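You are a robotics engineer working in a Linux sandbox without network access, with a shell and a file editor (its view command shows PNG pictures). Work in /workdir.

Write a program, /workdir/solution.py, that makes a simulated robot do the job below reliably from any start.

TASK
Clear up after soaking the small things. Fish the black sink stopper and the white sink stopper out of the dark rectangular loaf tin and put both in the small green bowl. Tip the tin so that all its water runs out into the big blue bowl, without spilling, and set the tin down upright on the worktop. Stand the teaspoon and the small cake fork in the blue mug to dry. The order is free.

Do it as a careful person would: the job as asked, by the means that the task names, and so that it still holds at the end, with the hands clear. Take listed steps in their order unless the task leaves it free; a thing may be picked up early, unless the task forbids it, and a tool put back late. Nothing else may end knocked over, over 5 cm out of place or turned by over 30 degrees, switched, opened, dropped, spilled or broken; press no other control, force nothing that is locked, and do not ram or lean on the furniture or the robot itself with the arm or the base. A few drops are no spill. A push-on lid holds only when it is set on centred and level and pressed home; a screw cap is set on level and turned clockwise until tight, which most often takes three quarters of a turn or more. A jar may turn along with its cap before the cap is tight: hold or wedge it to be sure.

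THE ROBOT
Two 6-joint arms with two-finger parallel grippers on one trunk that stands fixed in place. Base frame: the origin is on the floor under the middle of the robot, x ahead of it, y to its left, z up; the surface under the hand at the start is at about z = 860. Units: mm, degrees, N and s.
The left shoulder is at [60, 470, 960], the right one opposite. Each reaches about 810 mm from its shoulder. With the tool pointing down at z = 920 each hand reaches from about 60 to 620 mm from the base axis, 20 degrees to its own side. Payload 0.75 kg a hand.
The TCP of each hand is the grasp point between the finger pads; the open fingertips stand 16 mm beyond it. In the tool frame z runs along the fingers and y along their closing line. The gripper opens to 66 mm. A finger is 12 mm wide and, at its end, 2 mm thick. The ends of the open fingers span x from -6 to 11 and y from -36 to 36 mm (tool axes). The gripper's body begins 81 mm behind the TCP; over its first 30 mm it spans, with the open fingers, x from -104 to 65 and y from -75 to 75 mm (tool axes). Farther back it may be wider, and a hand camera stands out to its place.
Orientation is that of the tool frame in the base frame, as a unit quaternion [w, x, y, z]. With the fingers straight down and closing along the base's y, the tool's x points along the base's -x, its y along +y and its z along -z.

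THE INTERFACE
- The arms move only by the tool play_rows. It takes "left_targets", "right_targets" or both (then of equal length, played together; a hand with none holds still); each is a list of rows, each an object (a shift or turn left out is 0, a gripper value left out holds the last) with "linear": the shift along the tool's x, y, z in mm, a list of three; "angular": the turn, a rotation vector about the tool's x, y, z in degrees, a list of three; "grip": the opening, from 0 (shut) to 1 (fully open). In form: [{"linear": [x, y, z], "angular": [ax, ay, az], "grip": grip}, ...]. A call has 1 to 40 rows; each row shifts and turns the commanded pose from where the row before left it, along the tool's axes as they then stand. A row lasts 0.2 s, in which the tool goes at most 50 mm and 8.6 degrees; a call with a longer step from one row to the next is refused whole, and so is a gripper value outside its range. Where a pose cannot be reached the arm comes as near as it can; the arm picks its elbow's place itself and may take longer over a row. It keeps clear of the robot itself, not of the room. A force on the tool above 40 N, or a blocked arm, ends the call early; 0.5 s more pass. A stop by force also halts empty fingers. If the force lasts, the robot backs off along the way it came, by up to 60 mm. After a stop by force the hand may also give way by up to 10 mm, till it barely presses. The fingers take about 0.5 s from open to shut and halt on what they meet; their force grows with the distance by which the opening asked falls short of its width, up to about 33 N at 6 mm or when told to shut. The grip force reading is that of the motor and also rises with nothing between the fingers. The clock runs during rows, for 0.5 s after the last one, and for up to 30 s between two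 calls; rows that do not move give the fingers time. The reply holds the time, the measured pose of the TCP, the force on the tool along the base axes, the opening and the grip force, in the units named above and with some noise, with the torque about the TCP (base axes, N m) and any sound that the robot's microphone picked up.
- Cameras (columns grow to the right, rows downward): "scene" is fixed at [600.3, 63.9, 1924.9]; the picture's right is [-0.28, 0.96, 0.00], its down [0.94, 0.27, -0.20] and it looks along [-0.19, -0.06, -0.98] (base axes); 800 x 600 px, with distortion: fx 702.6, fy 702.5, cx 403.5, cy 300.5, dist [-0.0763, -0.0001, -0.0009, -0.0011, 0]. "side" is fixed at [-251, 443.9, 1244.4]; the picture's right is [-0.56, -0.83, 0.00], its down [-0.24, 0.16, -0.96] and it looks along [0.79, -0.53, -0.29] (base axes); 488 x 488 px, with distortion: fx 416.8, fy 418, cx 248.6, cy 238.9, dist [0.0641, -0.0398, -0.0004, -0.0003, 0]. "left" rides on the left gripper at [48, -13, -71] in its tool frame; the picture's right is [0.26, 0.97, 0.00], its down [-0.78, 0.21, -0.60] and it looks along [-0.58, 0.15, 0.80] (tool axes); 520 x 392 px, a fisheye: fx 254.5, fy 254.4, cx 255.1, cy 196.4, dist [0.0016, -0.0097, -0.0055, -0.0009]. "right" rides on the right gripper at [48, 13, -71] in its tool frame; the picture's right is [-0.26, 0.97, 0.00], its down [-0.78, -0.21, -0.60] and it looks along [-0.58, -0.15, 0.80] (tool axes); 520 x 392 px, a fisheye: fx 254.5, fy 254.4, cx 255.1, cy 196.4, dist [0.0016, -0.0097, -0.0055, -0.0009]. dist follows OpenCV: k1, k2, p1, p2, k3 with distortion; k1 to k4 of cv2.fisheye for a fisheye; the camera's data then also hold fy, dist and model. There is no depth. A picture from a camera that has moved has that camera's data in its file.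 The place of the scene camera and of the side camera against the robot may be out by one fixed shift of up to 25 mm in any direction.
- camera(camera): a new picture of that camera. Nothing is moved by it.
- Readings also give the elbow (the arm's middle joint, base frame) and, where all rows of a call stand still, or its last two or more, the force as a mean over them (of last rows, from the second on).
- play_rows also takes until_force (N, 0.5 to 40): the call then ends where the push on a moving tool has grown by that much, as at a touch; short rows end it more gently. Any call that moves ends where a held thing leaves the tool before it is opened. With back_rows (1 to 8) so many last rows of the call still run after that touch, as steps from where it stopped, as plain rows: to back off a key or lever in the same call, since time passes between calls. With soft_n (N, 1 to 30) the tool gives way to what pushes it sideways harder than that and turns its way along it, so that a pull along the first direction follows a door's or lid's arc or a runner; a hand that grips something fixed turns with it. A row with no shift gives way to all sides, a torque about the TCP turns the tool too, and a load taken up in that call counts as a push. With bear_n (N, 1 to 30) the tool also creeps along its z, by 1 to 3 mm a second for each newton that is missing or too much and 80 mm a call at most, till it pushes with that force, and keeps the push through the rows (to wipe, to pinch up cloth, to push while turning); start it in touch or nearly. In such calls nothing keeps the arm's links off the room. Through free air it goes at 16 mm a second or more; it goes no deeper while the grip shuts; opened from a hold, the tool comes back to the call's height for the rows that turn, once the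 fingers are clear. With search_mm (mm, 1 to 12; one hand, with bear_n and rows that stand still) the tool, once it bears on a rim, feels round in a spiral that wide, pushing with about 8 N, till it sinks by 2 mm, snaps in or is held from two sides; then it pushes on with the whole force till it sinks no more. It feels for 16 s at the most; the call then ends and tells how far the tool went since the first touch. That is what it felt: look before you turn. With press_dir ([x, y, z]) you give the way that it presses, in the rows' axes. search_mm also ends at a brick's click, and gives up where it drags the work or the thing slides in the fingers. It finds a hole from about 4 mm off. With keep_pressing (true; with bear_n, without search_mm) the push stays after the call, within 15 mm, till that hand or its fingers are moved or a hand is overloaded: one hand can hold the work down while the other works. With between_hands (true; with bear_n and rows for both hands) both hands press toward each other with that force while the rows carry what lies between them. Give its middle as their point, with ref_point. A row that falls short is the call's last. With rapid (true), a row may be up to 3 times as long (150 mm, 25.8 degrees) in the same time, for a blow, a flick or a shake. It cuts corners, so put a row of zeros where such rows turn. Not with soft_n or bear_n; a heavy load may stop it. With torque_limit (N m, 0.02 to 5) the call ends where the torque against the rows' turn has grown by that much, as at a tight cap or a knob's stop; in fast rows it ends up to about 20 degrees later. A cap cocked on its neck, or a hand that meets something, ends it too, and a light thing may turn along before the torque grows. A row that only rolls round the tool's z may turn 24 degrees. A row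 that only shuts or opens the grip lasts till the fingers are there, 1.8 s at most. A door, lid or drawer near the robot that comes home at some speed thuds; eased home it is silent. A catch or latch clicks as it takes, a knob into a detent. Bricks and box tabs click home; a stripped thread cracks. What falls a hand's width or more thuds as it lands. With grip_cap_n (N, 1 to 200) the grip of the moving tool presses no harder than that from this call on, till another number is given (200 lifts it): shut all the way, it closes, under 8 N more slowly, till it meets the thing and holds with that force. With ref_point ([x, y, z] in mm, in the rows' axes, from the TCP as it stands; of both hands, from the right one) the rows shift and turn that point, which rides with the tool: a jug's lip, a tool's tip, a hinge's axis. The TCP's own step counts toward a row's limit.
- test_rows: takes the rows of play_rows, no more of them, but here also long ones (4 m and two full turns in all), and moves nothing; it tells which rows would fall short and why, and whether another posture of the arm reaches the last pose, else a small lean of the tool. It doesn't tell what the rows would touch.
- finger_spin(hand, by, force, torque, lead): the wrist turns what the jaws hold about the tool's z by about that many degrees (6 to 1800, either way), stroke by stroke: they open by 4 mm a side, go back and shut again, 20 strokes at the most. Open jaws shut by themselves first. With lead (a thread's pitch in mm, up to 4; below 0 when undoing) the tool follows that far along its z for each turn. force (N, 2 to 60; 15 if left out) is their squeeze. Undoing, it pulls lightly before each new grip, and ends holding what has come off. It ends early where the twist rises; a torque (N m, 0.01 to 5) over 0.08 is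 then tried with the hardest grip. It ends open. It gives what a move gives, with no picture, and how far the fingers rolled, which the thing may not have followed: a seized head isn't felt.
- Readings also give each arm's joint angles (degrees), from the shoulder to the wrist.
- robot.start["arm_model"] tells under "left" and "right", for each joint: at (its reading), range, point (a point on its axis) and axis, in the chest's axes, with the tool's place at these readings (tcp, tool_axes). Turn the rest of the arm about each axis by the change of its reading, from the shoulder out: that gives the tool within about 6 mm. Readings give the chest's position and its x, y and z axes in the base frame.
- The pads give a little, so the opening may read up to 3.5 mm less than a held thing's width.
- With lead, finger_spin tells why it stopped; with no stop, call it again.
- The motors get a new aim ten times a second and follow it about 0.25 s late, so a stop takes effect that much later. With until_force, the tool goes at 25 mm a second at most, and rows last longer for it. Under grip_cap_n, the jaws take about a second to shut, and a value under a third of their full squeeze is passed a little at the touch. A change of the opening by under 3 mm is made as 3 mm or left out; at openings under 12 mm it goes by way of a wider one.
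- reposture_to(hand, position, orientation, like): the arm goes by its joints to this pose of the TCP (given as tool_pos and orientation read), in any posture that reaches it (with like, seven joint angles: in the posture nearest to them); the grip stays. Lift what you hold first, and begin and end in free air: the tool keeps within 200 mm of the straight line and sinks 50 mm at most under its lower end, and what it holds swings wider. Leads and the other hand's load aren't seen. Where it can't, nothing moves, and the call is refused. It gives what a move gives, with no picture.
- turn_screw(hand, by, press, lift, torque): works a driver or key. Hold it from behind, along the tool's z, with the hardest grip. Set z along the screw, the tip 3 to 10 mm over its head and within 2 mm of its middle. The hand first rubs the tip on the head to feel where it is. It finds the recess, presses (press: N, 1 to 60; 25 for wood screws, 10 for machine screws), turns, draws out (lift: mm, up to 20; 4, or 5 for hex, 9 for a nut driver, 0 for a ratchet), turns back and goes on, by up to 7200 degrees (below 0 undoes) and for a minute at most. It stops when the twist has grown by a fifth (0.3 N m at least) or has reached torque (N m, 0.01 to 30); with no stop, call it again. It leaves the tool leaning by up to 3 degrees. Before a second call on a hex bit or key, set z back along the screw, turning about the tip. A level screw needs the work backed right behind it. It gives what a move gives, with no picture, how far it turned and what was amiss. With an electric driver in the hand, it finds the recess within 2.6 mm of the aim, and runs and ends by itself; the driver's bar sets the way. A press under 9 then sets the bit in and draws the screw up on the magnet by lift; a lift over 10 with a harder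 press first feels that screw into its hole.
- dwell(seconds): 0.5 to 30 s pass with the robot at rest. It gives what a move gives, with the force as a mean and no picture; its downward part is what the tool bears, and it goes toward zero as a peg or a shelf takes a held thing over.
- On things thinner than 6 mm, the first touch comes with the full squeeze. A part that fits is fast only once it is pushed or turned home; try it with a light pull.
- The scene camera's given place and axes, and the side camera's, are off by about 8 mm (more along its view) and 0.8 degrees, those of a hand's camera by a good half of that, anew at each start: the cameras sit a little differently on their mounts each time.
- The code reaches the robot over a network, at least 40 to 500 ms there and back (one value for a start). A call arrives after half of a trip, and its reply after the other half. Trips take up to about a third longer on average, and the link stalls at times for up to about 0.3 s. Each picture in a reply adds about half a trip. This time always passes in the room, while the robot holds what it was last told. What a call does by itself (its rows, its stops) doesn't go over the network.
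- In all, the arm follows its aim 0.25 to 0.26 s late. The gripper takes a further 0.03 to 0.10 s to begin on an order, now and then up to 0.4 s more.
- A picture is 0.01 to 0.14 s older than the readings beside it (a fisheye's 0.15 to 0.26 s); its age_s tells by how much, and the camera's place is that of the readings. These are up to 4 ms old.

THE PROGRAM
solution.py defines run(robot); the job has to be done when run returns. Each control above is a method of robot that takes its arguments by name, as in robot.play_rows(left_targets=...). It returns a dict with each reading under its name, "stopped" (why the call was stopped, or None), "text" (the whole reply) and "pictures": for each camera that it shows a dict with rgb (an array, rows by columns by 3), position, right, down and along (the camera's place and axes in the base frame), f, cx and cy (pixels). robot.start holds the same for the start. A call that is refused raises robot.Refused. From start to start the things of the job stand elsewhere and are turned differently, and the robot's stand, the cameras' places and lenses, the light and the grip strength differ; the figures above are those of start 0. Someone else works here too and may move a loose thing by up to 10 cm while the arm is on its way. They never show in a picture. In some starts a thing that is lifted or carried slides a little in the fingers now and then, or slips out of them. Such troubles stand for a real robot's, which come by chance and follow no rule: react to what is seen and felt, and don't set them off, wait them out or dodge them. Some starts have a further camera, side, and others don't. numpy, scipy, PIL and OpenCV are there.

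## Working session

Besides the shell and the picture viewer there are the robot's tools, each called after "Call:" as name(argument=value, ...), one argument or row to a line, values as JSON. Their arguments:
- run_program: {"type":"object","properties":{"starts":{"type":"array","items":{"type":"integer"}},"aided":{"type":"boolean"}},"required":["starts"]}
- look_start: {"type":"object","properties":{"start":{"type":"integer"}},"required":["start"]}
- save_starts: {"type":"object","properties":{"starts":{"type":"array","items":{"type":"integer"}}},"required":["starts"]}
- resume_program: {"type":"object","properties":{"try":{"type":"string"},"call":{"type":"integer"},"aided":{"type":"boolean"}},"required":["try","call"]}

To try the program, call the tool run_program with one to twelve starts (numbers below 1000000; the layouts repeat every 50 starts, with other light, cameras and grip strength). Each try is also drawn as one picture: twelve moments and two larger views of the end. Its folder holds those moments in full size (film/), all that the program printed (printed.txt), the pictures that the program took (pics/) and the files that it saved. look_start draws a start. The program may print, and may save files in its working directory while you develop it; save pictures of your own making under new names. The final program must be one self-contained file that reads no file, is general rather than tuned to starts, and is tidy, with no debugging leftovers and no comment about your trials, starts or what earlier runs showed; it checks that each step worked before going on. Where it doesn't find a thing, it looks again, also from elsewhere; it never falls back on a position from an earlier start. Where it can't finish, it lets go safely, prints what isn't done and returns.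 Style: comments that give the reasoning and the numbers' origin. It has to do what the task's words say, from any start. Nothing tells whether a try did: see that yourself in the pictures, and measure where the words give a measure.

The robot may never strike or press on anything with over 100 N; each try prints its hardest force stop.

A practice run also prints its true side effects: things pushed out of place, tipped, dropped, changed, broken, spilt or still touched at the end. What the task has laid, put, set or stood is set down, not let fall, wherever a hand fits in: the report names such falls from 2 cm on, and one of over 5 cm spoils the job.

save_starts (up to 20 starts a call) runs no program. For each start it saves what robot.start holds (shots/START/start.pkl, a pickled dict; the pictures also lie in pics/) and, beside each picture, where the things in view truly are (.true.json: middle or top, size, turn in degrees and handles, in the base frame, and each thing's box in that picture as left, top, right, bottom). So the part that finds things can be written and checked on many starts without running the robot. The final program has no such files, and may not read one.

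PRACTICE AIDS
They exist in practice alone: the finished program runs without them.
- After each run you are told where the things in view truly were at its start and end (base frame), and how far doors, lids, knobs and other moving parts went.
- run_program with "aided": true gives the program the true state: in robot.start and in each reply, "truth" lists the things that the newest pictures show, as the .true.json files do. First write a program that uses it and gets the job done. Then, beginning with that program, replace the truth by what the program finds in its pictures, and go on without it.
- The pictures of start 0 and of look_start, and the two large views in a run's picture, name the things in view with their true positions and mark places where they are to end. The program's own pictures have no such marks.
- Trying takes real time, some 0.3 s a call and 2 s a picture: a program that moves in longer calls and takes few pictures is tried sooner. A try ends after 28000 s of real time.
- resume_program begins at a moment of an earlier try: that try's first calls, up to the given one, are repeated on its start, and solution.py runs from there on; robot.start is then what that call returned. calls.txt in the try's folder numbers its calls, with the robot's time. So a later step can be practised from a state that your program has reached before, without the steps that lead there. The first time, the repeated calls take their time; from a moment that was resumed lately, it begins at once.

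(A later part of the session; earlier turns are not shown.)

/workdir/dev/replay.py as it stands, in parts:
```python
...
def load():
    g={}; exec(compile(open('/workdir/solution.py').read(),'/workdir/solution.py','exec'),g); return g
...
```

Call:
run_program(
  starts=[20012,21119,22222,23327,24433,25539,26605,27710,28815,29920,31036,32147],
)

```text
start 20012: the program ran to its end; ended at 545 s after 260 calls; force stops 0; side effects: none; picture: runs/050_start20012/film.png
truly, at the start (base frame, mm): sink stopper middle [480.0, 330.0, 877.0], turned -90.0 degrees; cereal bowl middle [364.0, 107.0, 894.0], turned -84.0 degrees; sink stopper middle [580.0, 330.0, 877.0], turned -90.0 degrees; loaf tin middle [530.0, 330.0, 895.0], turned 0.0 degrees; serving bowl middle [595.0, 120.0, 910.0], turned -90.0 degrees; dark worktop top [660.0, 100.0, 860.0], turned -90.0 degrees; teaspoon middle [465.0, -91.0, 867.0], turned -77.0 degrees; blue mug top [550.0, -60.0, 867.0], turned 0.0 degrees; cake fork middle [490.0, -289.0, 863.0], turned 0.0 degrees; tumbler middle [430.0, -650.0, 906.0], turned -90.0 degrees; kitchen scale tare button middle [524.0, -685.0, 879.0], slid to -0.0 (shut 0.0, open 2.0); kitchen scale middle [610.0, -630.0, 869.0], turned -90.0 degrees
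truly, at the end (base frame, mm): sink stopper middle [379.0, 119.0, 885.0], turned -110.0 degrees; cereal bowl middle [364.0, 107.0, 894.0], turned -84.0 degrees; sink stopper middle [347.0, 93.0, 889.0], turned 175.0 degrees; loaf tin middle [541.0, 347.0, 895.0], turned -1.0 degrees; serving bowl middle [595.0, 120.0, 910.0], turned -90.0 degrees; dark worktop top [660.0, 100.0, 860.0], turned -90.0 degrees; teaspoon middle [569.0, -59.0, 929.0], turned -175.0 degrees; blue mug top [550.0, -60.0, 867.0], turned 0.0 degrees; cake fork middle [556.0, -50.0, 926.0], turned -61.0 degrees; tumbler middle [430.0, -650.0, 906.0], turned -90.0 degrees; kitchen scale tare button middle [524.0, -685.0, 879.0], slid to -0.0 (shut 0.0, open 2.0)
truly, parts that move: kitchen scale tare button slides from 0 (shut) to 2 (open) mm: -0 at the start, -0 to -0 on the way, -0 at the end; toaster browning dial turns from 0 (shut) to 250 (open) degrees: 100 at the start, 100 to 100 on the way, 100 at the end; right base cupboard door turns from 0 (shut) to 108 (open) degrees: 0 at the start, 0 to 0 on the way, 0 at the end; toaster cancel button slides from 0 (shut) to 2 (open) mm: -0 at the start, -0 to -0 on the way, -0 at the end; toaster lever slides from 0 (shut) to 76 (open) mm: -0 at the start, -0 to -0 on the way, -0 at the end; kettle lid turns from 0 (shut) to 82 (open) degrees: -0 at the start, -0 to -0 on the way, -0 at the end; kettle switch turns from 0 (shut) to 14 (open) degrees: 0 at the start, 0 to 0 on the way, 0 at the end
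tin: it has slid in the fingers
fork: the fork isn't where it was
All done.

start 21119: the program ran to its end; ended at 414 s after 202 calls; force stops 0; side effects: none; picture: runs/050_start21119/film.png
truly, at the start (base frame, mm): sink stopper middle [480.0, 330.0, 877.0], turned -90.0 degrees; cereal bowl middle [367.0, 107.0, 894.0], turned 81.0 degrees; sink stopper middle [580.0, 330.0, 877.0], turned -90.0 degrees; loaf tin middle [530.0, 330.0, 895.0], turned 0.0 degrees; serving bowl middle [595.0, 120.0, 910.0], turned -90.0 degrees; dark worktop top [660.0, 100.0, 860.0], turned -90.0 degrees; teaspoon middle [405.0, -171.0, 867.0], turned -80.0 degrees; blue mug top [550.0, -60.0, 867.0], turned 0.0 degrees; cake fork middle [490.0, -289.0, 863.0], turned 0.0 degrees; tumbler middle [430.0, -650.0, 906.0], turned -90.0 degrees; kitchen scale tare button middle [524.0, -685.0, 879.0], slid to -0.0 (shut 0.0, open 2.0)
truly, at the end (base frame, mm): sink stopper middle [381.0, 119.0, 884.0], turned -139.0 degrees; cereal bowl middle [367.0, 107.0, 894.0], turned 81.0 degrees; sink stopper middle [351.0, 93.0, 889.0], turned 175.0 degrees; loaf tin middle [541.0, 340.0, 895.0], turned 1.0 degrees; serving bowl middle [595.0, 120.0, 910.0], turned -90.0 degrees; dark worktop top [660.0, 100.0, 860.0], turned -90.0 degrees; teaspoon middle [567.0, -59.0, 928.0], turned -172.0 degrees; blue mug top [550.0, -60.0, 867.0], turned 0.0 degrees; cake fork middle [559.0, -56.0, 928.0], turned -102.0 degrees; tumbler middle [430.0, -650.0, 906.0], turned -90.0 degrees; kitchen scale tare button middle [524.0, -685.0, 879.0], slid to -0.0 (shut 0.0, open 2.0)
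truly, parts that move: kitchen scale tare button slides from 0 (shut) to 2 (open) mm: -0 at the start, -0 to -0 on the way, -0 at the end; right base cupboard door turns from 0 (shut) to 108 (open) degrees: 0 at the start, 0 to 0 on the way, 0 at the end; toaster browning dial turns from 0 (shut) to 250 (open) degrees: 100 at the start, 100 to 100 on the way, 100 at the end; toaster lever slides from 0 (shut) to 76 (open) mm: -0 at the start, -0 to -0 on the way, -0 at the end; kettle lid turns from 0 (shut) to 82 (open) degrees: -0 at the start, -0 to -0 on the way, -0 at the end; kettle switch turns from 0 (shut) to 14 (open) degrees: 0 at the start, 0 to 0 on the way, 0 at the end; top drawer slides from 0 (shut) to 595 (open) mm: 0 at the start, 0 to 0 on the way, 0 at the end
All done.

start 22222: the program ran to its end; ended at 467 s after 197 calls; force stops 0; side effects: none; picture: runs/050_start22222/film.png
truly, at the start (base frame, mm): sink stopper middle [530.0, 380.0, 877.0], turned -90.0 degrees; cereal bowl middle [450.0, 170.0, 894.0], turned -90.0 degrees; sink stopper middle [630.0, 380.0, 877.0], turned -90.0 degrees; loaf tin middle [580.0, 380.0, 895.0], turned 0.0 degrees; serving bowl middle [645.0, 170.0, 910.0], turned -90.0 degrees; dark worktop top [710.0, 150.0, 860.0], turned -90.0 degrees; teaspoon middle [458.0, -52.0, 867.0], turned 174.0 degrees; blue mug top [600.0, -10.0, 867.0], turned 0.0 degrees; cake fork middle [540.0, -239.0, 863.0], turned 0.0 degrees; tumbler middle [480.0, -600.0, 906.0], turned -90.0 degrees; kitchen scale tare button middle [574.0, -635.0, 879.0], slid to -0.0 (shut 0.0, open 2.0)
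truly, at the end (base frame, mm): sink stopper middle [461.0, 184.0, 884.0], turned -112.0 degrees; cereal bowl middle [450.0, 170.0, 894.0], turned -90.0 degrees; sink stopper middle [436.0, 151.0, 890.0], turned 170.0 degrees; loaf tin middle [582.0, 398.0, 895.0], turned 1.0 degrees; serving bowl middle [645.0, 170.0, 910.0], turned -90.0 degrees; dark worktop top [710.0, 150.0, 860.0], turned -90.0 degrees; teaspoon middle [617.0, -4.0, 928.0], turned -154.0 degrees; blue mug top [600.0, -10.0, 867.0], turned -1.0 degrees; cake fork middle [607.0, 2.0, 927.0], turned -67.0 degrees; tumbler middle [480.0, -600.0, 906.0], turned -90.0 degrees; kitchen scale tare button middle [574.0, -635.0, 879.0], slid to -0.0 (shut 0.0, open 2.0)
truly, parts that move: kitchen scale tare button slides from 0 (shut) to 2 (open) mm: -0 at the start, -0 to -0 on the way, -0 at the end; toaster browning dial turns from 0 (shut) to 250 (open) degrees: 100 at the start, 100 to 100 on the way, 100 at the end; right base cupboard door turns from 0 (shut) to 108 (open) degrees: 0 at the start, 0 to 0 on the way, 0 at the end; toaster lever slides from 0 (shut) to 76 (open) mm: -0 at the start, -0 to -0 on the way, -0 at the end; toaster cancel button slides from 0 (shut) to 2 (open) mm: -0 at the start, -0 to -0 on the way, -0 at the end; kettle lid turns from 0 (shut) to 82 (open) degrees: -0 at the start, -0 to -0 on the way, -0 at the end; kettle switch turns from 0 (shut) to 14 (open) degrees: 0 at the start, 0 to 0 on the way, 0 at the end; top drawer slides from 0 (shut) to 595 (open) mm: 0 at the start, 0 to 0 on the way, 0 at the end
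All done.

start 23327: the program ran to its end; ended at 410 s after 200 calls; force stops 0; side effects: none; picture: runs/050_start23327/film.png
truly, at the start (base frame, mm): sink stopper middle [480.0, 330.0, 877.0], turned -90.0 degrees; cereal bowl middle [371.0, 88.0, 894.0], turned -87.0 degrees; sink stopper middle [580.0, 330.0, 877.0], turned -90.0 degrees; loaf tin middle [530.0, 330.0, 895.0], turned 0.0 degrees; serving bowl middle [595.0, 120.0, 910.0], turned -90.0 degrees; dark worktop top [660.0, 100.0, 860.0], turned -90.0 degrees; teaspoon middle [419.0, -155.0, 867.0], turned -177.0 degrees; blue mug top [638.0, -58.0, 867.0], turned 1.0 degrees; cake fork middle [490.0, -289.0, 863.0], turned 0.0 degrees; tumbler middle [430.0, -650.0, 906.0], turned -90.0 degrees
truly, at the end (base frame, mm): sink stopper middle [386.0, 97.0, 884.0], turned -96.0 degrees; cereal bowl middle [371.0, 88.0, 894.0], turned -87.0 degrees; sink stopper middle [354.0, 72.0, 890.0], turned 174.0 degrees; loaf tin middle [532.0, 343.0, 895.0], turned 1.0 degrees; serving bowl middle [595.0, 120.0, 910.0], turned -90.0 degrees; dark worktop top [660.0, 100.0, 860.0], turned -90.0 degrees; teaspoon middle [650.0, -46.0, 928.0], turned -152.0 degrees; blue mug top [638.0, -58.0, 867.0], turned 1.0 degrees; cake fork middle [642.0, -51.0, 927.0], turned -36.0 degrees; tumbler middle [430.0, -650.0, 906.0], turned -90.0 degrees
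truly, parts that move: kitchen scale tare button slides from 0 (shut) to 2 (open) mm: -0 at the start, -0 to -0 on the way, -0 at the end; toaster browning dial turns from 0 (shut) to 250 (open) degrees: 100 at the start, 100 to 100 on the way, 100 at the end; right base cupboard door turns from 0 (shut) to 108 (open) degrees: 0 at the start, 0 to 0 on the way, 0 at the end; toaster lever slides from 0 (shut) to 76 (open) mm: -0 at the start, -0 to -0 on the way, -0 at the end; kettle lid turns from 0 (shut) to 82 (open) degrees: -0 at the start, -0 to -0 on the way, -0 at the end; kettle switch turns from 0 (shut) to 14 (open) degrees: 0 at the start, 0 to 0 on the way, 0 at the end
All done.

start 24433: the program ran to its end; ended at 367 s after 199 calls; force stops 0; side effects: none; picture: runs/050_start24433/film.png
truly, at the start (base frame, mm): sink stopper middle [480.0, 280.0, 877.0], turned -90.0 degrees; cereal bowl middle [384.0, 120.0, 894.0], turned -180.0 degrees; sink stopper middle [580.0, 280.0, 877.0], turned -90.0 degrees; loaf tin middle [530.0, 280.0, 895.0], turned 0.0 degrees; serving bowl middle [595.0, 70.0, 910.0], turned -90.0 degrees; dark worktop top [660.0, 50.0, 860.0], turned -90.0 degrees; teaspoon middle [419.0, -317.0, 867.0], turned -108.0 degrees; blue mug top [448.0, -169.0, 867.0], turned -175.0 degrees; cake fork middle [490.0, -339.0, 863.0], turned 0.0 degrees; tumbler middle [430.0, -700.0, 906.0], turned -90.0 degrees; mug middle [430.0, -171.0, 907.0], turned -175.0 degrees; kitchen scale tare button middle [524.0, -735.0, 879.0], slid to -0.0 (shut 0.0, open 2.0)
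truly, at the end (base frame, mm): sink stopper middle [398.0, 132.0, 884.0], turned -122.0 degrees; cereal bowl middle [384.0, 120.0, 894.0], turned 180.0 degrees; sink stopper middle [365.0, 107.0, 890.0], turned 149.0 degrees; loaf tin middle [532.0, 292.0, 895.0], turned 2.0 degrees; serving bowl middle [595.0, 70.0, 910.0], turned -90.0 degrees; dark worktop top [660.0, 50.0, 860.0], turned -90.0 degrees; teaspoon middle [448.0, -148.0, 930.0], turned -95.0 degrees; blue mug top [448.0, -169.0, 867.0], turned -175.0 degrees; cake fork middle [446.0, -158.0, 927.0], turned 3.0 degrees; tumbler middle [430.0, -700.0, 906.0], turned -90.0 degrees; kitchen scale tare button middle [524.0, -735.0, 879.0], slid to -0.0 (shut 0.0, open 2.0)
truly, parts that move: kitchen scale tare button slides from 0 (shut) to 2 (open) mm: -0 at the start, -0 to -0 on the way, -0 at the end; toaster browning dial turns from 0 (shut) to 250 (open) degrees: 100 at the start, 100 to 100 on the way, 100 at the end; right base cupboard door turns from 0 (shut) to 108 (open) degrees: 0 at the start, 0 to 0 on the way, 0 at the end; toaster lever slides from 0 (shut) to 76 (open) mm: -0 at the start, -0 to -0 on the way, -0 at the end; toaster cancel button slides from 0 (shut) to 2 (open) mm: -0 at the start, -0 to -0 on the way, -0 at the end; kettle lid turns from 0 (shut) to 82 (open) degrees: -0 at the start, -0 to -0 on the way, -0 at the end; kettle switch turns from 0 (shut) to 14 (open) degrees: 0 at the start, 0 to 0 on the way, 0 at the end
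All done.

start 25539: the program ran to its end; ended at 426 s after 208 calls; force stops 0; side effects: none; picture: runs/050_start25539/film.png
truly, at the start (base frame, mm): sink stopper middle [480.0, 330.0, 877.0], turned -90.0 degrees; cereal bowl middle [366.0, 97.0, 894.0], turned 100.0 degrees; sink stopper middle [580.0, 330.0, 877.0], turned -90.0 degrees; loaf tin middle [530.0, 330.0, 895.0], turned 0.0 degrees; serving bowl middle [595.0, 120.0, 910.0], turned -90.0 degrees; dark worktop top [660.0, 100.0, 860.0], turned -90.0 degrees; teaspoon middle [458.0, -124.0, 867.0], turned -97.0 degrees; blue mug top [550.0, -60.0, 867.0], turned 0.0 degrees; cake fork middle [490.0, -289.0, 863.0], turned 0.0 degrees; tumbler middle [430.0, -650.0, 906.0], turned -90.0 degrees; kitchen scale tare button middle [524.0, -685.0, 879.0], slid to -0.0 (shut 0.0, open 2.0)
truly, at the end (base frame, mm): sink stopper middle [377.0, 110.0, 884.0], turned -152.0 degrees; cereal bowl middle [366.0, 97.0, 894.0], turned 100.0 degrees; sink stopper middle [349.0, 82.0, 890.0], turned 169.0 degrees; loaf tin middle [530.0, 342.0, 895.0], turned 0.0 degrees; serving bowl middle [595.0, 120.0, 910.0], turned -90.0 degrees; dark worktop top [660.0, 100.0, 860.0], turned -90.0 degrees; teaspoon middle [558.0, -51.0, 926.0], turned -93.0 degrees; blue mug top [550.0, -60.0, 867.0], turned 0.0 degrees; cake fork middle [555.0, -59.0, 934.0], turned -86.0 degrees; tumbler middle [430.0, -650.0, 906.0], turned -90.0 degrees; kitchen scale tare button middle [524.0, -685.0, 879.0], slid to -0.0 (shut 0.0, open 2.0)
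truly, parts that move: kitchen scale tare button slides from 0 (shut) to 2 (open) mm: -0 at the start, -0 to -0 on the way, -0 at the end; toaster browning dial turns from 0 (shut) to 250 (open) degrees: 100 at the start, 100 to 100 on the way, 100 at the end; right base cupboard door turns from 0 (shut) to 108 (open) degrees: 0 at the start, 0 to 0 on the way, 0 at the end; toaster cancel button slides from 0 (shut) to 2 (open) mm: -0 at the start, -0 to -0 on the way, -0 at the end; toaster lever slides from 0 (shut) to 76 (open) mm: -0 at the start, -0 to -0 on the way, -0 at the end; kettle lid turns from 0 (shut) to 82 (open) degrees: -0 at the start, -0 to -0 on the way, -0 at the end; kettle switch turns from 0 (shut) to 14 (open) degrees: 0 at the start, 0 to 0 on the way, 0 at the end
white stopper: the white stopper has moved
All done.

start 26605: the program ran to its end; ended at 463 s after 217 calls; force stops 0; side effects: none; picture: runs/050_start26605/film.png
truly, at the start (base frame, mm): sink stopper middle [530.0, 280.0, 877.0], turned -90.0 degrees; cereal bowl middle [450.0, 70.0, 894.0], turned -90.0 degrees; sink stopper middle [630.0, 280.0, 877.0], turned -90.0 degrees; loaf tin middle [580.0, 280.0, 895.0], turned 0.0 degrees; serving bowl middle [645.0, 70.0, 910.0], turned -90.0 degrees; dark worktop top [710.0, 50.0, 860.0], turned -90.0 degrees; teaspoon middle [445.0, -141.0, 867.0], turned -82.0 degrees; blue mug top [553.0, -124.0, 867.0], turned -107.0 degrees; cake fork middle [540.0, -339.0, 863.0], turned 0.0 degrees; tumbler middle [480.0, -700.0, 906.0], turned -90.0 degrees
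truly, at the end (base frame, mm): sink stopper middle [459.0, 82.0, 883.0], turned -113.0 degrees; cereal bowl middle [450.0, 70.0, 894.0], turned -90.0 degrees; sink stopper middle [436.0, 53.0, 890.0], turned -166.0 degrees; loaf tin middle [583.0, 295.0, 895.0], turned 2.0 degrees; serving bowl middle [645.0, 70.0, 910.0], turned -90.0 degrees; dark worktop top [710.0, 50.0, 860.0], turned -90.0 degrees; teaspoon middle [579.0, -123.0, 934.0], turned 140.0 degrees; blue mug top [553.0, -124.0, 867.0], turned -107.0 degrees; cake fork middle [567.0, -112.0, 929.0], turned -70.0 degrees; tumbler middle [480.0, -700.0, 906.0], turned -90.0 degrees
truly, parts that move: toaster browning dial turns from 0 (shut) to 250 (open) degrees: 100 at the start, 100 to 100 on the way, 100 at the end; right base cupboard door turns from 0 (shut) to 108 (open) degrees: 0 at the start, 0 to 0 on the way, 0 at the end; toaster lever slides from 0 (shut) to 76 (open) mm: -0 at the start, -0 to -0 on the way, -0 at the end; toaster cancel button slides from 0 (shut) to 2 (open) mm: -0 at the start, -0 to -0 on the way, -0 at the end; kettle lid turns from 0 (shut) to 82 (open) degrees: -0 at the start, -0 to -0 on the way, -0 at the end; kettle switch turns from 0 (shut) to 14 (open) degrees: 0 at the start, 0 to 0 on the way, 0 at the end; top drawer slides from 0 (shut) to 595 (open) mm: 0 at the start, 0 to 0 on the way, 0 at the end
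spoon: it has slipped out of the right hand
spoon: it isn't seen in the mug
All done.

start 27710: the program ran to its end; ended at 396 s after 208 calls; force stops 0; side effects: none; picture: runs/050_start27710/film.png
truly, at the start (base frame, mm): sink stopper middle [480.0, 330.0, 877.0], turned -90.0 degrees; cereal bowl middle [370.0, 65.0, 894.0], turned -9.0 degrees; sink stopper middle [580.0, 330.0, 877.0], turned -90.0 degrees; loaf tin middle [530.0, 330.0, 895.0], turned 0.0 degrees; serving bowl middle [595.0, 120.0, 910.0], turned -90.0 degrees; dark worktop top [660.0, 100.0, 860.0], turned -90.0 degrees; teaspoon middle [425.0, -101.0, 867.0], turned 123.0 degrees; blue mug top [550.0, -60.0, 867.0], turned 0.0 degrees; cake fork middle [490.0, -289.0, 863.0], turned 0.0 degrees; tumbler middle [430.0, -650.0, 906.0], turned -90.0 degrees; kitchen scale tare button middle [524.0, -685.0, 879.0], slid to -0.0 (shut 0.0, open 2.0)
truly, at the end (base frame, mm): sink stopper middle [385.0, 75.0, 884.0], turned -127.0 degrees; cereal bowl middle [370.0, 65.0, 894.0], turned -9.0 degrees; sink stopper middle [351.0, 52.0, 890.0], turned -72.0 degrees; loaf tin middle [532.0, 349.0, 895.0], turned 0.0 degrees; serving bowl middle [595.0, 120.0, 910.0], turned -90.0 degrees; dark worktop top [660.0, 100.0, 860.0], turned -90.0 degrees; teaspoon middle [561.0, -48.0, 928.0], turned -113.0 degrees; blue mug top [550.0, -60.0, 867.0], turned 0.0 degrees; cake fork middle [557.0, -56.0, 929.0], turned -69.0 degrees; tumbler middle [430.0, -650.0, 906.0], turned -90.0 degrees; kitchen scale tare button middle [524.0, -685.0, 879.0], slid to -0.0 (shut 0.0, open 2.0)
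truly, parts that move: kitchen scale tare button slides from 0 (shut) to 2 (open) mm: -0 at the start, -0 to -0 on the way, -0 at the end; toaster browning dial turns from 0 (shut) to 250 (open) degrees: 100 at the start, 100 to 100 on the way, 100 at the end; right base cupboard door turns from 0 (shut) to 108 (open) degrees: 0 at the start, 0 to 0 on the way, 0 at the end; toaster cancel button slides from 0 (shut) to 2 (open) mm: -0 at the start, -0 to -0 on the way, -0 at the end; toaster lever slides from 0 (shut) to 76 (open) mm: -0 at the start, -0 to -0 on the way, -0 at the end; kettle lid turns from 0 (shut) to 82 (open) degrees: -0 at the start, -0 to -0 on the way, -0 at the end; kettle switch turns from 0 (shut) to 14 (open) degrees: 0 at the start, 0 to 0 on the way, 0 at the end; top drawer slides from 0 (shut) to 595 (open) mm: 0 at the start, 0 to 0 on the way, 0 at the end
white stopper: the white stopper isn't where it was
All done.

start 28815: the program ran to its end; ended at 414 s after 198 calls; force stops 0; side effects: none; picture: runs/050_start28815/film.png
truly, at the start (base frame, mm): sink stopper middle [480.0, 380.0, 877.0], turned -90.0 degrees; cereal bowl middle [356.0, 133.0, 894.0], turned 76.0 degrees; sink stopper middle [580.0, 380.0, 877.0], turned -90.0 degrees; loaf tin middle [530.0, 380.0, 895.0], turned 0.0 degrees; serving bowl middle [595.0, 170.0, 910.0], turned -90.0 degrees; dark worktop top [660.0, 150.0, 860.0], turned -90.0 degrees; teaspoon middle [403.0, -25.0, 867.0], turned 38.0 degrees; blue mug top [550.0, -10.0, 867.0], turned 0.0 degrees; cake fork middle [490.0, -239.0, 863.0], turned 0.0 degrees; tumbler middle [430.0, -600.0, 906.0], turned -90.0 degrees; kitchen scale tare button middle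 [524.0, -635.0, 879.0], slid to -0.0 (shut 0.0, open 2.0); kitchen scale middle [610.0, -580.0, 869.0], turned -90.0 degrees
truly, at the end (base frame, mm): sink stopper middle [371.0, 145.0, 884.0], turned -139.0 degrees; cereal bowl middle [356.0, 133.0, 894.0], turned 76.0 degrees; sink stopper middle [339.0, 118.0, 889.0], turned 177.0 degrees; loaf tin middle [533.0, 396.0, 895.0], turned 0.0 degrees; serving bowl middle [595.0, 170.0, 910.0], turned -90.0 degrees; dark worktop top [660.0, 150.0, 860.0], turned -90.0 degrees; teaspoon middle [574.0, -4.0, 933.0], turned -160.0 degrees; blue mug top [550.0, -10.0, 867.0], turned 0.0 degrees; cake fork middle [566.0, -6.0, 930.0], turned -72.0 degrees; tumbler middle [430.0, -600.0, 906.0], turned -90.0 degrees; kitchen scale tare button middle [524.0, -635.0, 879.0], slid to -0.0 (shut 0.0, open 2.0)
truly, parts that move: kitchen scale tare button slides from 0 (shut) to 2 (open) mm: -0 at the start, -0 to -0 on the way, -0 at the end; toaster browning dial turns from 0 (shut) to 250 (open) degrees: 100 at the start, 100 to 100 on the way, 100 at the end; right base cupboard door turns from 0 (shut) to 108 (open) degrees: 0 at the start, 0 to 0 on the way, 0 at the end; toaster cancel button slides from 0 (shut) to 2 (open) mm: -0 at the start, -0 to -0 on the way, -0 at the end; toaster lever slides from 0 (shut) to 76 (open) mm: -0 at the start, -0 to -0 on the way, -0 at the end; kettle lid turns from 0 (shut) to 82 (open) degrees: -0 at the start, -0 to -0 on the way, -0 at the end; kettle switch turns from 0 (shut) to 14 (open) degrees: 0 at the start, 0 to 0 on the way, 0 at the end
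All done.

start 29920: the program ran to its end; ended at 375 s after 198 calls; force stops 0; side effects: none; picture: runs/050_start29920/film.png
truly, at the start (base frame, mm): sink stopper middle [480.0, 330.0, 877.0], turned -90.0 degrees; cereal bowl middle [360.0, 134.0, 894.0], turned 69.0 degrees; sink stopper middle [580.0, 330.0, 877.0], turned -90.0 degrees; loaf tin middle [530.0, 330.0, 895.0], turned 0.0 degrees; serving bowl middle [595.0, 120.0, 910.0], turned -90.0 degrees; dark worktop top [660.0, 100.0, 860.0], turned -90.0 degrees; teaspoon middle [417.0, -246.0, 867.0], turned -76.0 degrees; blue mug top [452.0, -108.0, 867.0], turned 163.0 degrees; cake fork middle [490.0, -289.0, 863.0], turned 0.0 degrees; tumbler middle [430.0, -650.0, 906.0], turned -90.0 degrees; kitchen scale tare button middle [524.0, -685.0, 879.0], slid to -0.0 (shut 0.0, open 2.0)
truly, at the end (base frame, mm): sink stopper middle [375.0, 146.0, 885.0], turned -108.0 degrees; cereal bowl middle [360.0, 134.0, 894.0], turned 68.0 degrees; sink stopper middle [344.0, 121.0, 889.0], turned 176.0 degrees; loaf tin middle [531.0, 346.0, 895.0], turned 0.0 degrees; serving bowl middle [595.0, 120.0, 910.0], turned -90.0 degrees; dark worktop top [660.0, 100.0, 860.0], turned -90.0 degrees; teaspoon middle [448.0, -91.0, 928.0], turned -66.0 degrees; blue mug top [452.0, -108.0, 867.0], turned 163.0 degrees; cake fork middle [451.0, -100.0, 926.0], turned 6.0 degrees; tumbler middle [430.0, -650.0, 906.0], turned -90.0 degrees; kitchen scale tare button middle [524.0, -685.0, 879.0], slid to -0.0 (shut 0.0, open 2.0)
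truly, parts that move: kitchen scale tare button slides from 0 (shut) to 2 (open) mm: -0 at the start, -0 to -0 on the way, -0 at the end; toaster browning dial turns from 0 (shut) to 250 (open) degrees: 100 at the start, 100 to 100 on the way, 100 at the end; right base cupboard door turns from 0 (shut) to 108 (open) degrees: 0 at the start, 0 to 0 on the way, 0 at the end; toaster cancel button slides from 0 (shut) to 2 (open) mm: -0 at the start, -0 to -0 on the way, -0 at the end; toaster lever slides from 0 (shut) to 76 (open) mm: -0 at the start, -0 to -0 on the way, -0 at the end; kettle lid turns from 0 (shut) to 82 (open) degrees: -0 at the start, -0 to -0 on the way, -0 at the end; kettle switch turns from 0 (shut) to 14 (open) degrees: 0 at the start, 0 to 0 on the way, 0 at the end
All done.

start 31036: the program ran to its end; ended at 391 s after 196 calls; force stops 0; side effects: none; picture: runs/050_start31036/film.png
truly, at the start (base frame, mm): sink stopper middle [530.0, 380.0, 877.0], turned -90.0 degrees; cereal bowl middle [417.0, 162.0, 894.0], turned 165.0 degrees; sink stopper middle [630.0, 380.0, 877.0], turned -90.0 degrees; loaf tin middle [580.0, 380.0, 895.0], turned 0.0 degrees; serving bowl middle [645.0, 170.0, 910.0], turned -90.0 degrees; dark worktop top [710.0, 150.0, 860.0], turned -90.0 degrees; teaspoon middle [421.0, -157.0, 867.0], turned -156.0 degrees; blue mug top [600.0, -10.0, 867.0], turned 0.0 degrees; cake fork middle [540.0, -239.0, 863.0], turned 0.0 degrees; tumbler middle [480.0, -600.0, 906.0], turned -90.0 degrees; kitchen scale tare button middle [574.0, -635.0, 879.0], slid to -0.0 (shut 0.0, open 2.0)
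truly, at the end (base frame, mm): sink stopper middle [429.0, 175.0, 884.0], turned -146.0 degrees; cereal bowl middle [417.0, 162.0, 894.0], turned 165.0 degrees; sink stopper middle [401.0, 144.0, 889.0], turned 169.0 degrees; loaf tin middle [584.0, 398.0, 895.0], turned 1.0 degrees; serving bowl middle [645.0, 170.0, 910.0], turned -90.0 degrees; dark worktop top [710.0, 150.0, 860.0], turned -90.0 degrees; teaspoon middle [609.0, -2.0, 926.0], turned -162.0 degrees; blue mug top [600.0, -10.0, 867.0], turned 0.0 degrees; cake fork middle [588.0, 2.0, 929.0], turned -18.0 degrees; tumbler middle [480.0, -600.0, 906.0], turned -90.0 degrees; kitchen scale tare button middle [574.0, -635.0, 879.0], slid to -0.0 (shut 0.0, open 2.0)
truly, parts that move: kitchen scale tare button slides from 0 (shut) to 2 (open) mm: -0 at the start, -0 to -0 on the way, -0 at the end; toaster browning dial turns from 0 (shut) to 250 (open) degrees: 100 at the start, 100 to 100 on the way, 100 at the end; right base cupboard door turns from 0 (shut) to 108 (open) degrees: 0 at the start, 0 to 0 on the way, 0 at the end; toaster lever slides from 0 (shut) to 76 (open) mm: -0 at the start, -0 to -0 on the way, -0 at the end; toaster cancel button slides from 0 (shut) to 2 (open) mm: -0 at the start, -0 to -0 on the way, -0 at the end; kettle lid turns from 0 (shut) to 82 (open) degrees: -0 at the start, -0 to -0 on the way, -0 at the end; kettle switch turns from 0 (shut) to 14 (open) degrees: 0 at the start, 0 to 0 on the way, 0 at the end
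All done.

start 32147: the program ran to its end; ended at 434 s after 201 calls; force stops 0; side effects: none; picture: runs/050_start32147/film.png
truly, at the start (base frame, mm): sink stopper middle [430.0, 280.0, 877.0], turned -90.0 degrees; cereal bowl middle [319.0, 84.0, 894.0], turned -178.0 degrees; sink stopper middle [530.0, 280.0, 877.0], turned -90.0 degrees; loaf tin middle [480.0, 280.0, 895.0], turned 0.0 degrees; serving bowl middle [545.0, 70.0, 910.0], turned -90.0 degrees; dark worktop top [610.0, 50.0, 860.0], turned -90.0 degrees; teaspoon middle [381.0, -99.0, 867.0], turned 86.0 degrees; blue mug top [500.0, -110.0, 867.0], turned 0.0 degrees; cake fork middle [440.0, -339.0, 863.0], turned 0.0 degrees; tumbler middle [380.0, -700.0, 906.0], turned -90.0 degrees; kitchen scale tare button middle [474.0, -735.0, 879.0], slid to -0.0 (shut 0.0, open 2.0); kitchen scale middle [560.0, -680.0, 869.0], turned -90.0 degrees; toaster browning dial middle [612.0, 650.0, 898.0], turned to 100.0 degrees (shut 0.0, open 250.0)
truly, at the end (base frame, mm): sink stopper middle [335.0, 94.0, 884.0], turned -101.0 degrees; cereal bowl middle [319.0, 84.0, 894.0], turned -178.0 degrees; sink stopper middle [301.0, 70.0, 889.0], turned -117.0 degrees; loaf tin middle [480.0, 293.0, 895.0], turned -1.0 degrees; serving bowl middle [545.0, 70.0, 910.0], turned -90.0 degrees; dark worktop top [610.0, 50.0, 860.0], turned -90.0 degrees; teaspoon middle [528.0, -108.0, 934.0], turned 176.0 degrees; blue mug top [500.0, -110.0, 867.0], turned 0.0 degrees; cake fork middle [521.0, -113.0, 932.0], turned -81.0 degrees; tumbler middle [380.0, -700.0, 906.0], turned -90.0 degrees; kitchen scale tare button middle [474.0, -735.0, 879.0], slid to -0.0 (shut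 0.0, open 2.0); kitchen scale middle [560.0, -680.0, 869.0], turned -90.0 degrees
truly, parts that move: kitchen scale tare button slides from 0 (shut) to 2 (open) mm: -0 at the start, -0 to -0 on the way, -0 at the end; toaster browning dial turns from 0 (shut) to 250 (open) degrees: 100 at the start, 100 to 100 on the way, 100 at the end; toaster lever slides from 0 (shut) to 76 (open) mm: -0 at the start, -0 to -0 on the way, -0 at the end; toaster cancel button slides from 0 (shut) to 2 (open) mm: -0 at the start, -0 to -0 on the way, -0 at the end; right base cupboard door turns from 0 (shut) to 108 (open) degrees: 0 at the start, 0 to 0 on the way, 0 at the end; kettle lid turns from 0 (shut) to 82 (open) degrees: -0 at the start, -0 to -0 on the way, -0 at the end; kettle switch turns from 0 (shut) to 14 (open) degrees: 0 at the start, 0 to 0 on the way, 0 at the end; top drawer slides from 0 (shut) to 595 (open) mm: 0 at the start, 0 to 0 on the way, 0 at the end
All done.
```

```bash
cd /workdir/dev && S="20012 21119 22222 23327 24433 25539 26605 27710 28815 29920 31036 32147" && python3 - $S <<'EOF'
import sys, glob, json, cv2, numpy as np
def crop(p, at, half, size, label):
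    im = cv2.imread(p); j = json.load(open(p[:-3] + "json"))
    P = np.array([*at, 900.]) - np.array(j["position"])
    x, y, z = (P @ np.array(j[k]) for k in ("right", "down", "along"))
    u, v = int(j["cx"] + j["f"] * x / z) + 400, int(j["cy"] + j["f"] * y / z) + 400
    h = int(half * j["f"] / z)
    im = cv2.copyMakeBorder(im, 400, 400, 400, 400, cv2.BORDER_CONSTANT)
    c = cv2.resize(im[v - h:v + h, u - h:u + h], (size, size), interpolation=cv2.INTER_CUBIC)
    c = (255 * (c / 255.) ** 0.7).astype(np.uint8); cv2.putText(c, label, (4, 20), 0, 0.6, (0, 255, 255), 2)
    return c
t = [crop(sorted(glob.glob(f"../runs/050_start{s}/pics/*_scene.png"))[-1], (520, 130), 310, 360, s) for s in sys.argv[1:]]
cv2.imwrite("sheet_f.png", np.vstack([np.hstack(t[i:i + 4]) for i in (0, 4, 8)]))
EOF
ls ../runs/050_start26605/pics/*.png | xargs -n1 basename | sed -n '60,80p' | tr '\n' ' '; echo; sed -n 128,150p ../runs/050_start26605/calls.txt | tr '\n' ';'; md5sum ../solution.py ../runs/050_start26605/solution.py
```

```text
130_scene.png 142_left.png 143_scene.png 155_scene.png 156_scene.png 158_right.png 160_right.png 163_right.png 165_right.png 173_scene.png 174_scene.png 176_right.png 178_right.png 181_right.png 183_right.png 190_right.png 191_scene.png 193_right.png 194_scene.png 196_right.png 197_scene.png 
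128 260.0 s play_rows;129 261.4 s play_rows;130 263.7 s play_rows;131 266.2 s play_rows;132 269.5 s play_rows;133 269.7 s camera;134 275.7 s camera;135 286.6 s play_rows;136 286.8 s camera;137 290.2 s play_rows;138 290.4 s camera;139 293.2 s play_rows;140 293.4 s camera;141 295.9 s play_rows;142 296.1 s camera;143 298.5 s play_rows;144 300.0 s play_rows;145 301.3 s play_rows;146 303.2 s play_rows;147 306.6 s play_rows;148 311.3 s play_rows;149 311.5 s camera;150 318.9 s camera;88c14829011ec2c6626aa006c1258df8  ../solution.py
88c14829011ec2c6626aa006c1258df8  ../runs/050_start26605/solution.py
```

View /workdir/dev/sheet_f.png

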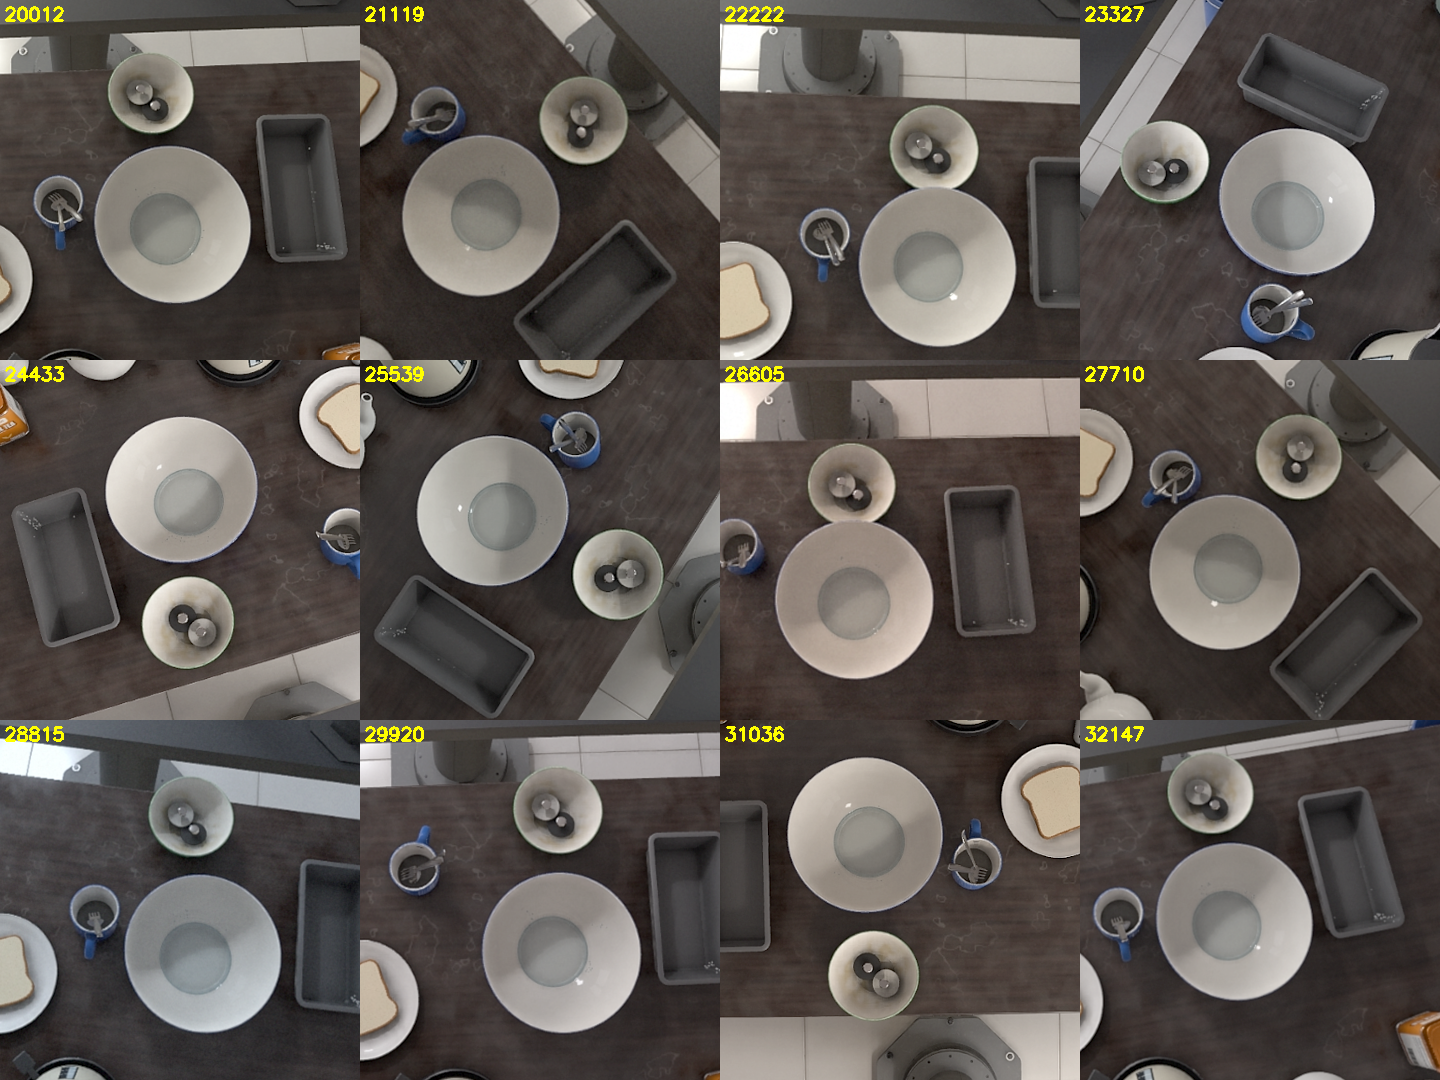

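```bash
cd /workdir/dev && for s in 20012 25539 27710; do ls ../runs/050_start$s/pics/*_scene.png | xargs -n1 basename | cut -c1-3 | tr '\n' ' '; echo; done && python3 - <<'EOF'
import glob, json, cv2, numpy as np
def crop(p, at, half, size, label):
    im = cv2.imread(p); j = json.load(open(p[:-3] + "json"))
    P = np.array([*at, 880.]) - np.array(j["position"])
    x, y, z = (P @ np.array(j[k]) for k in ("right", "down", "along"))
    u, v = int(j["cx"] + j["f"] * x / z) + 400, int(j["cy"] + j["f"] * y / z) + 400
    h = int(half * j["f"] / z)
    im = cv2.copyMakeBorder(im, 400, 400, 400, 400, cv2.BORDER_CONSTANT)
    c = cv2.resize(im[v - h:v + h, u - h:u + h], (size, size), interpolation=cv2.INTER_CUBIC)
    c = (255 * (c / 255.) ** 0.7).astype(np.uint8); cv2.putText(c, label, (4, 16), 0, 0.5, (0, 255, 255), 1)
    return c
rows = []
for s, at, pick in (("20012", (490, -289), lambda n: n[-11:-7]), ("25539", (530, 330), lambda n: [k for k in n if 58 <= k <= 80][:4]),
                    ("27710", (530, 330), lambda n: [k for k in n if 58 <= k <= 80][:4]), ("26605", (460, -141), lambda n: [155, 156, 173, 174])):
    n = [int(p.split("/")[-1][:3]) for p in sorted(glob.glob(f"../runs/050_start{s}/pics/*_scene.png"))]
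    t = [crop(f"../runs/050_start{s}/pics/{k:03d}_scene.png", at, 150, 220, f"{s} {k}") for k in pick(n)]
    rows.append(np.hstack(t + [0 * t[0]] * (4 - len(t))))
cv2.imwrite("pairs.png", np.vstack(rows))
EOF
```

```text
000 009 028 052 055 060 061 084 087 092 093 106 109 122 135 138 143 147 150 153 156 159 171 183 184 200 216 219 222 225 228 232 233 240 243 258 277 280 283 286 290 291 
000 009 028 052 055 060 061 073 095 098 103 104 117 120 125 129 132 135 138 141 153 165 166 183 186 189 192 195 199 200 217 220 223 226 229 233 234 
000 009 028 052 055 060 061 069 073 095 098 103 104 117 120 125 129 132 135 138 141 153 165 166 184 187 190 198 199 216 219 222 225 228 232 233 
```

View /workdir/dev/pairs.png

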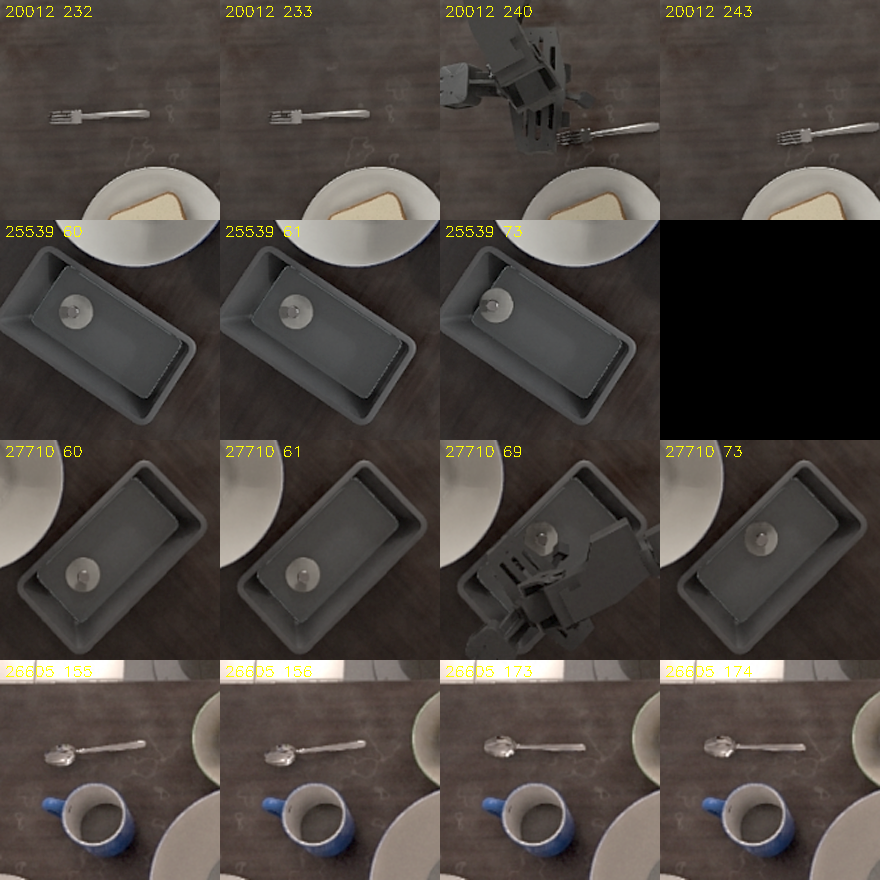

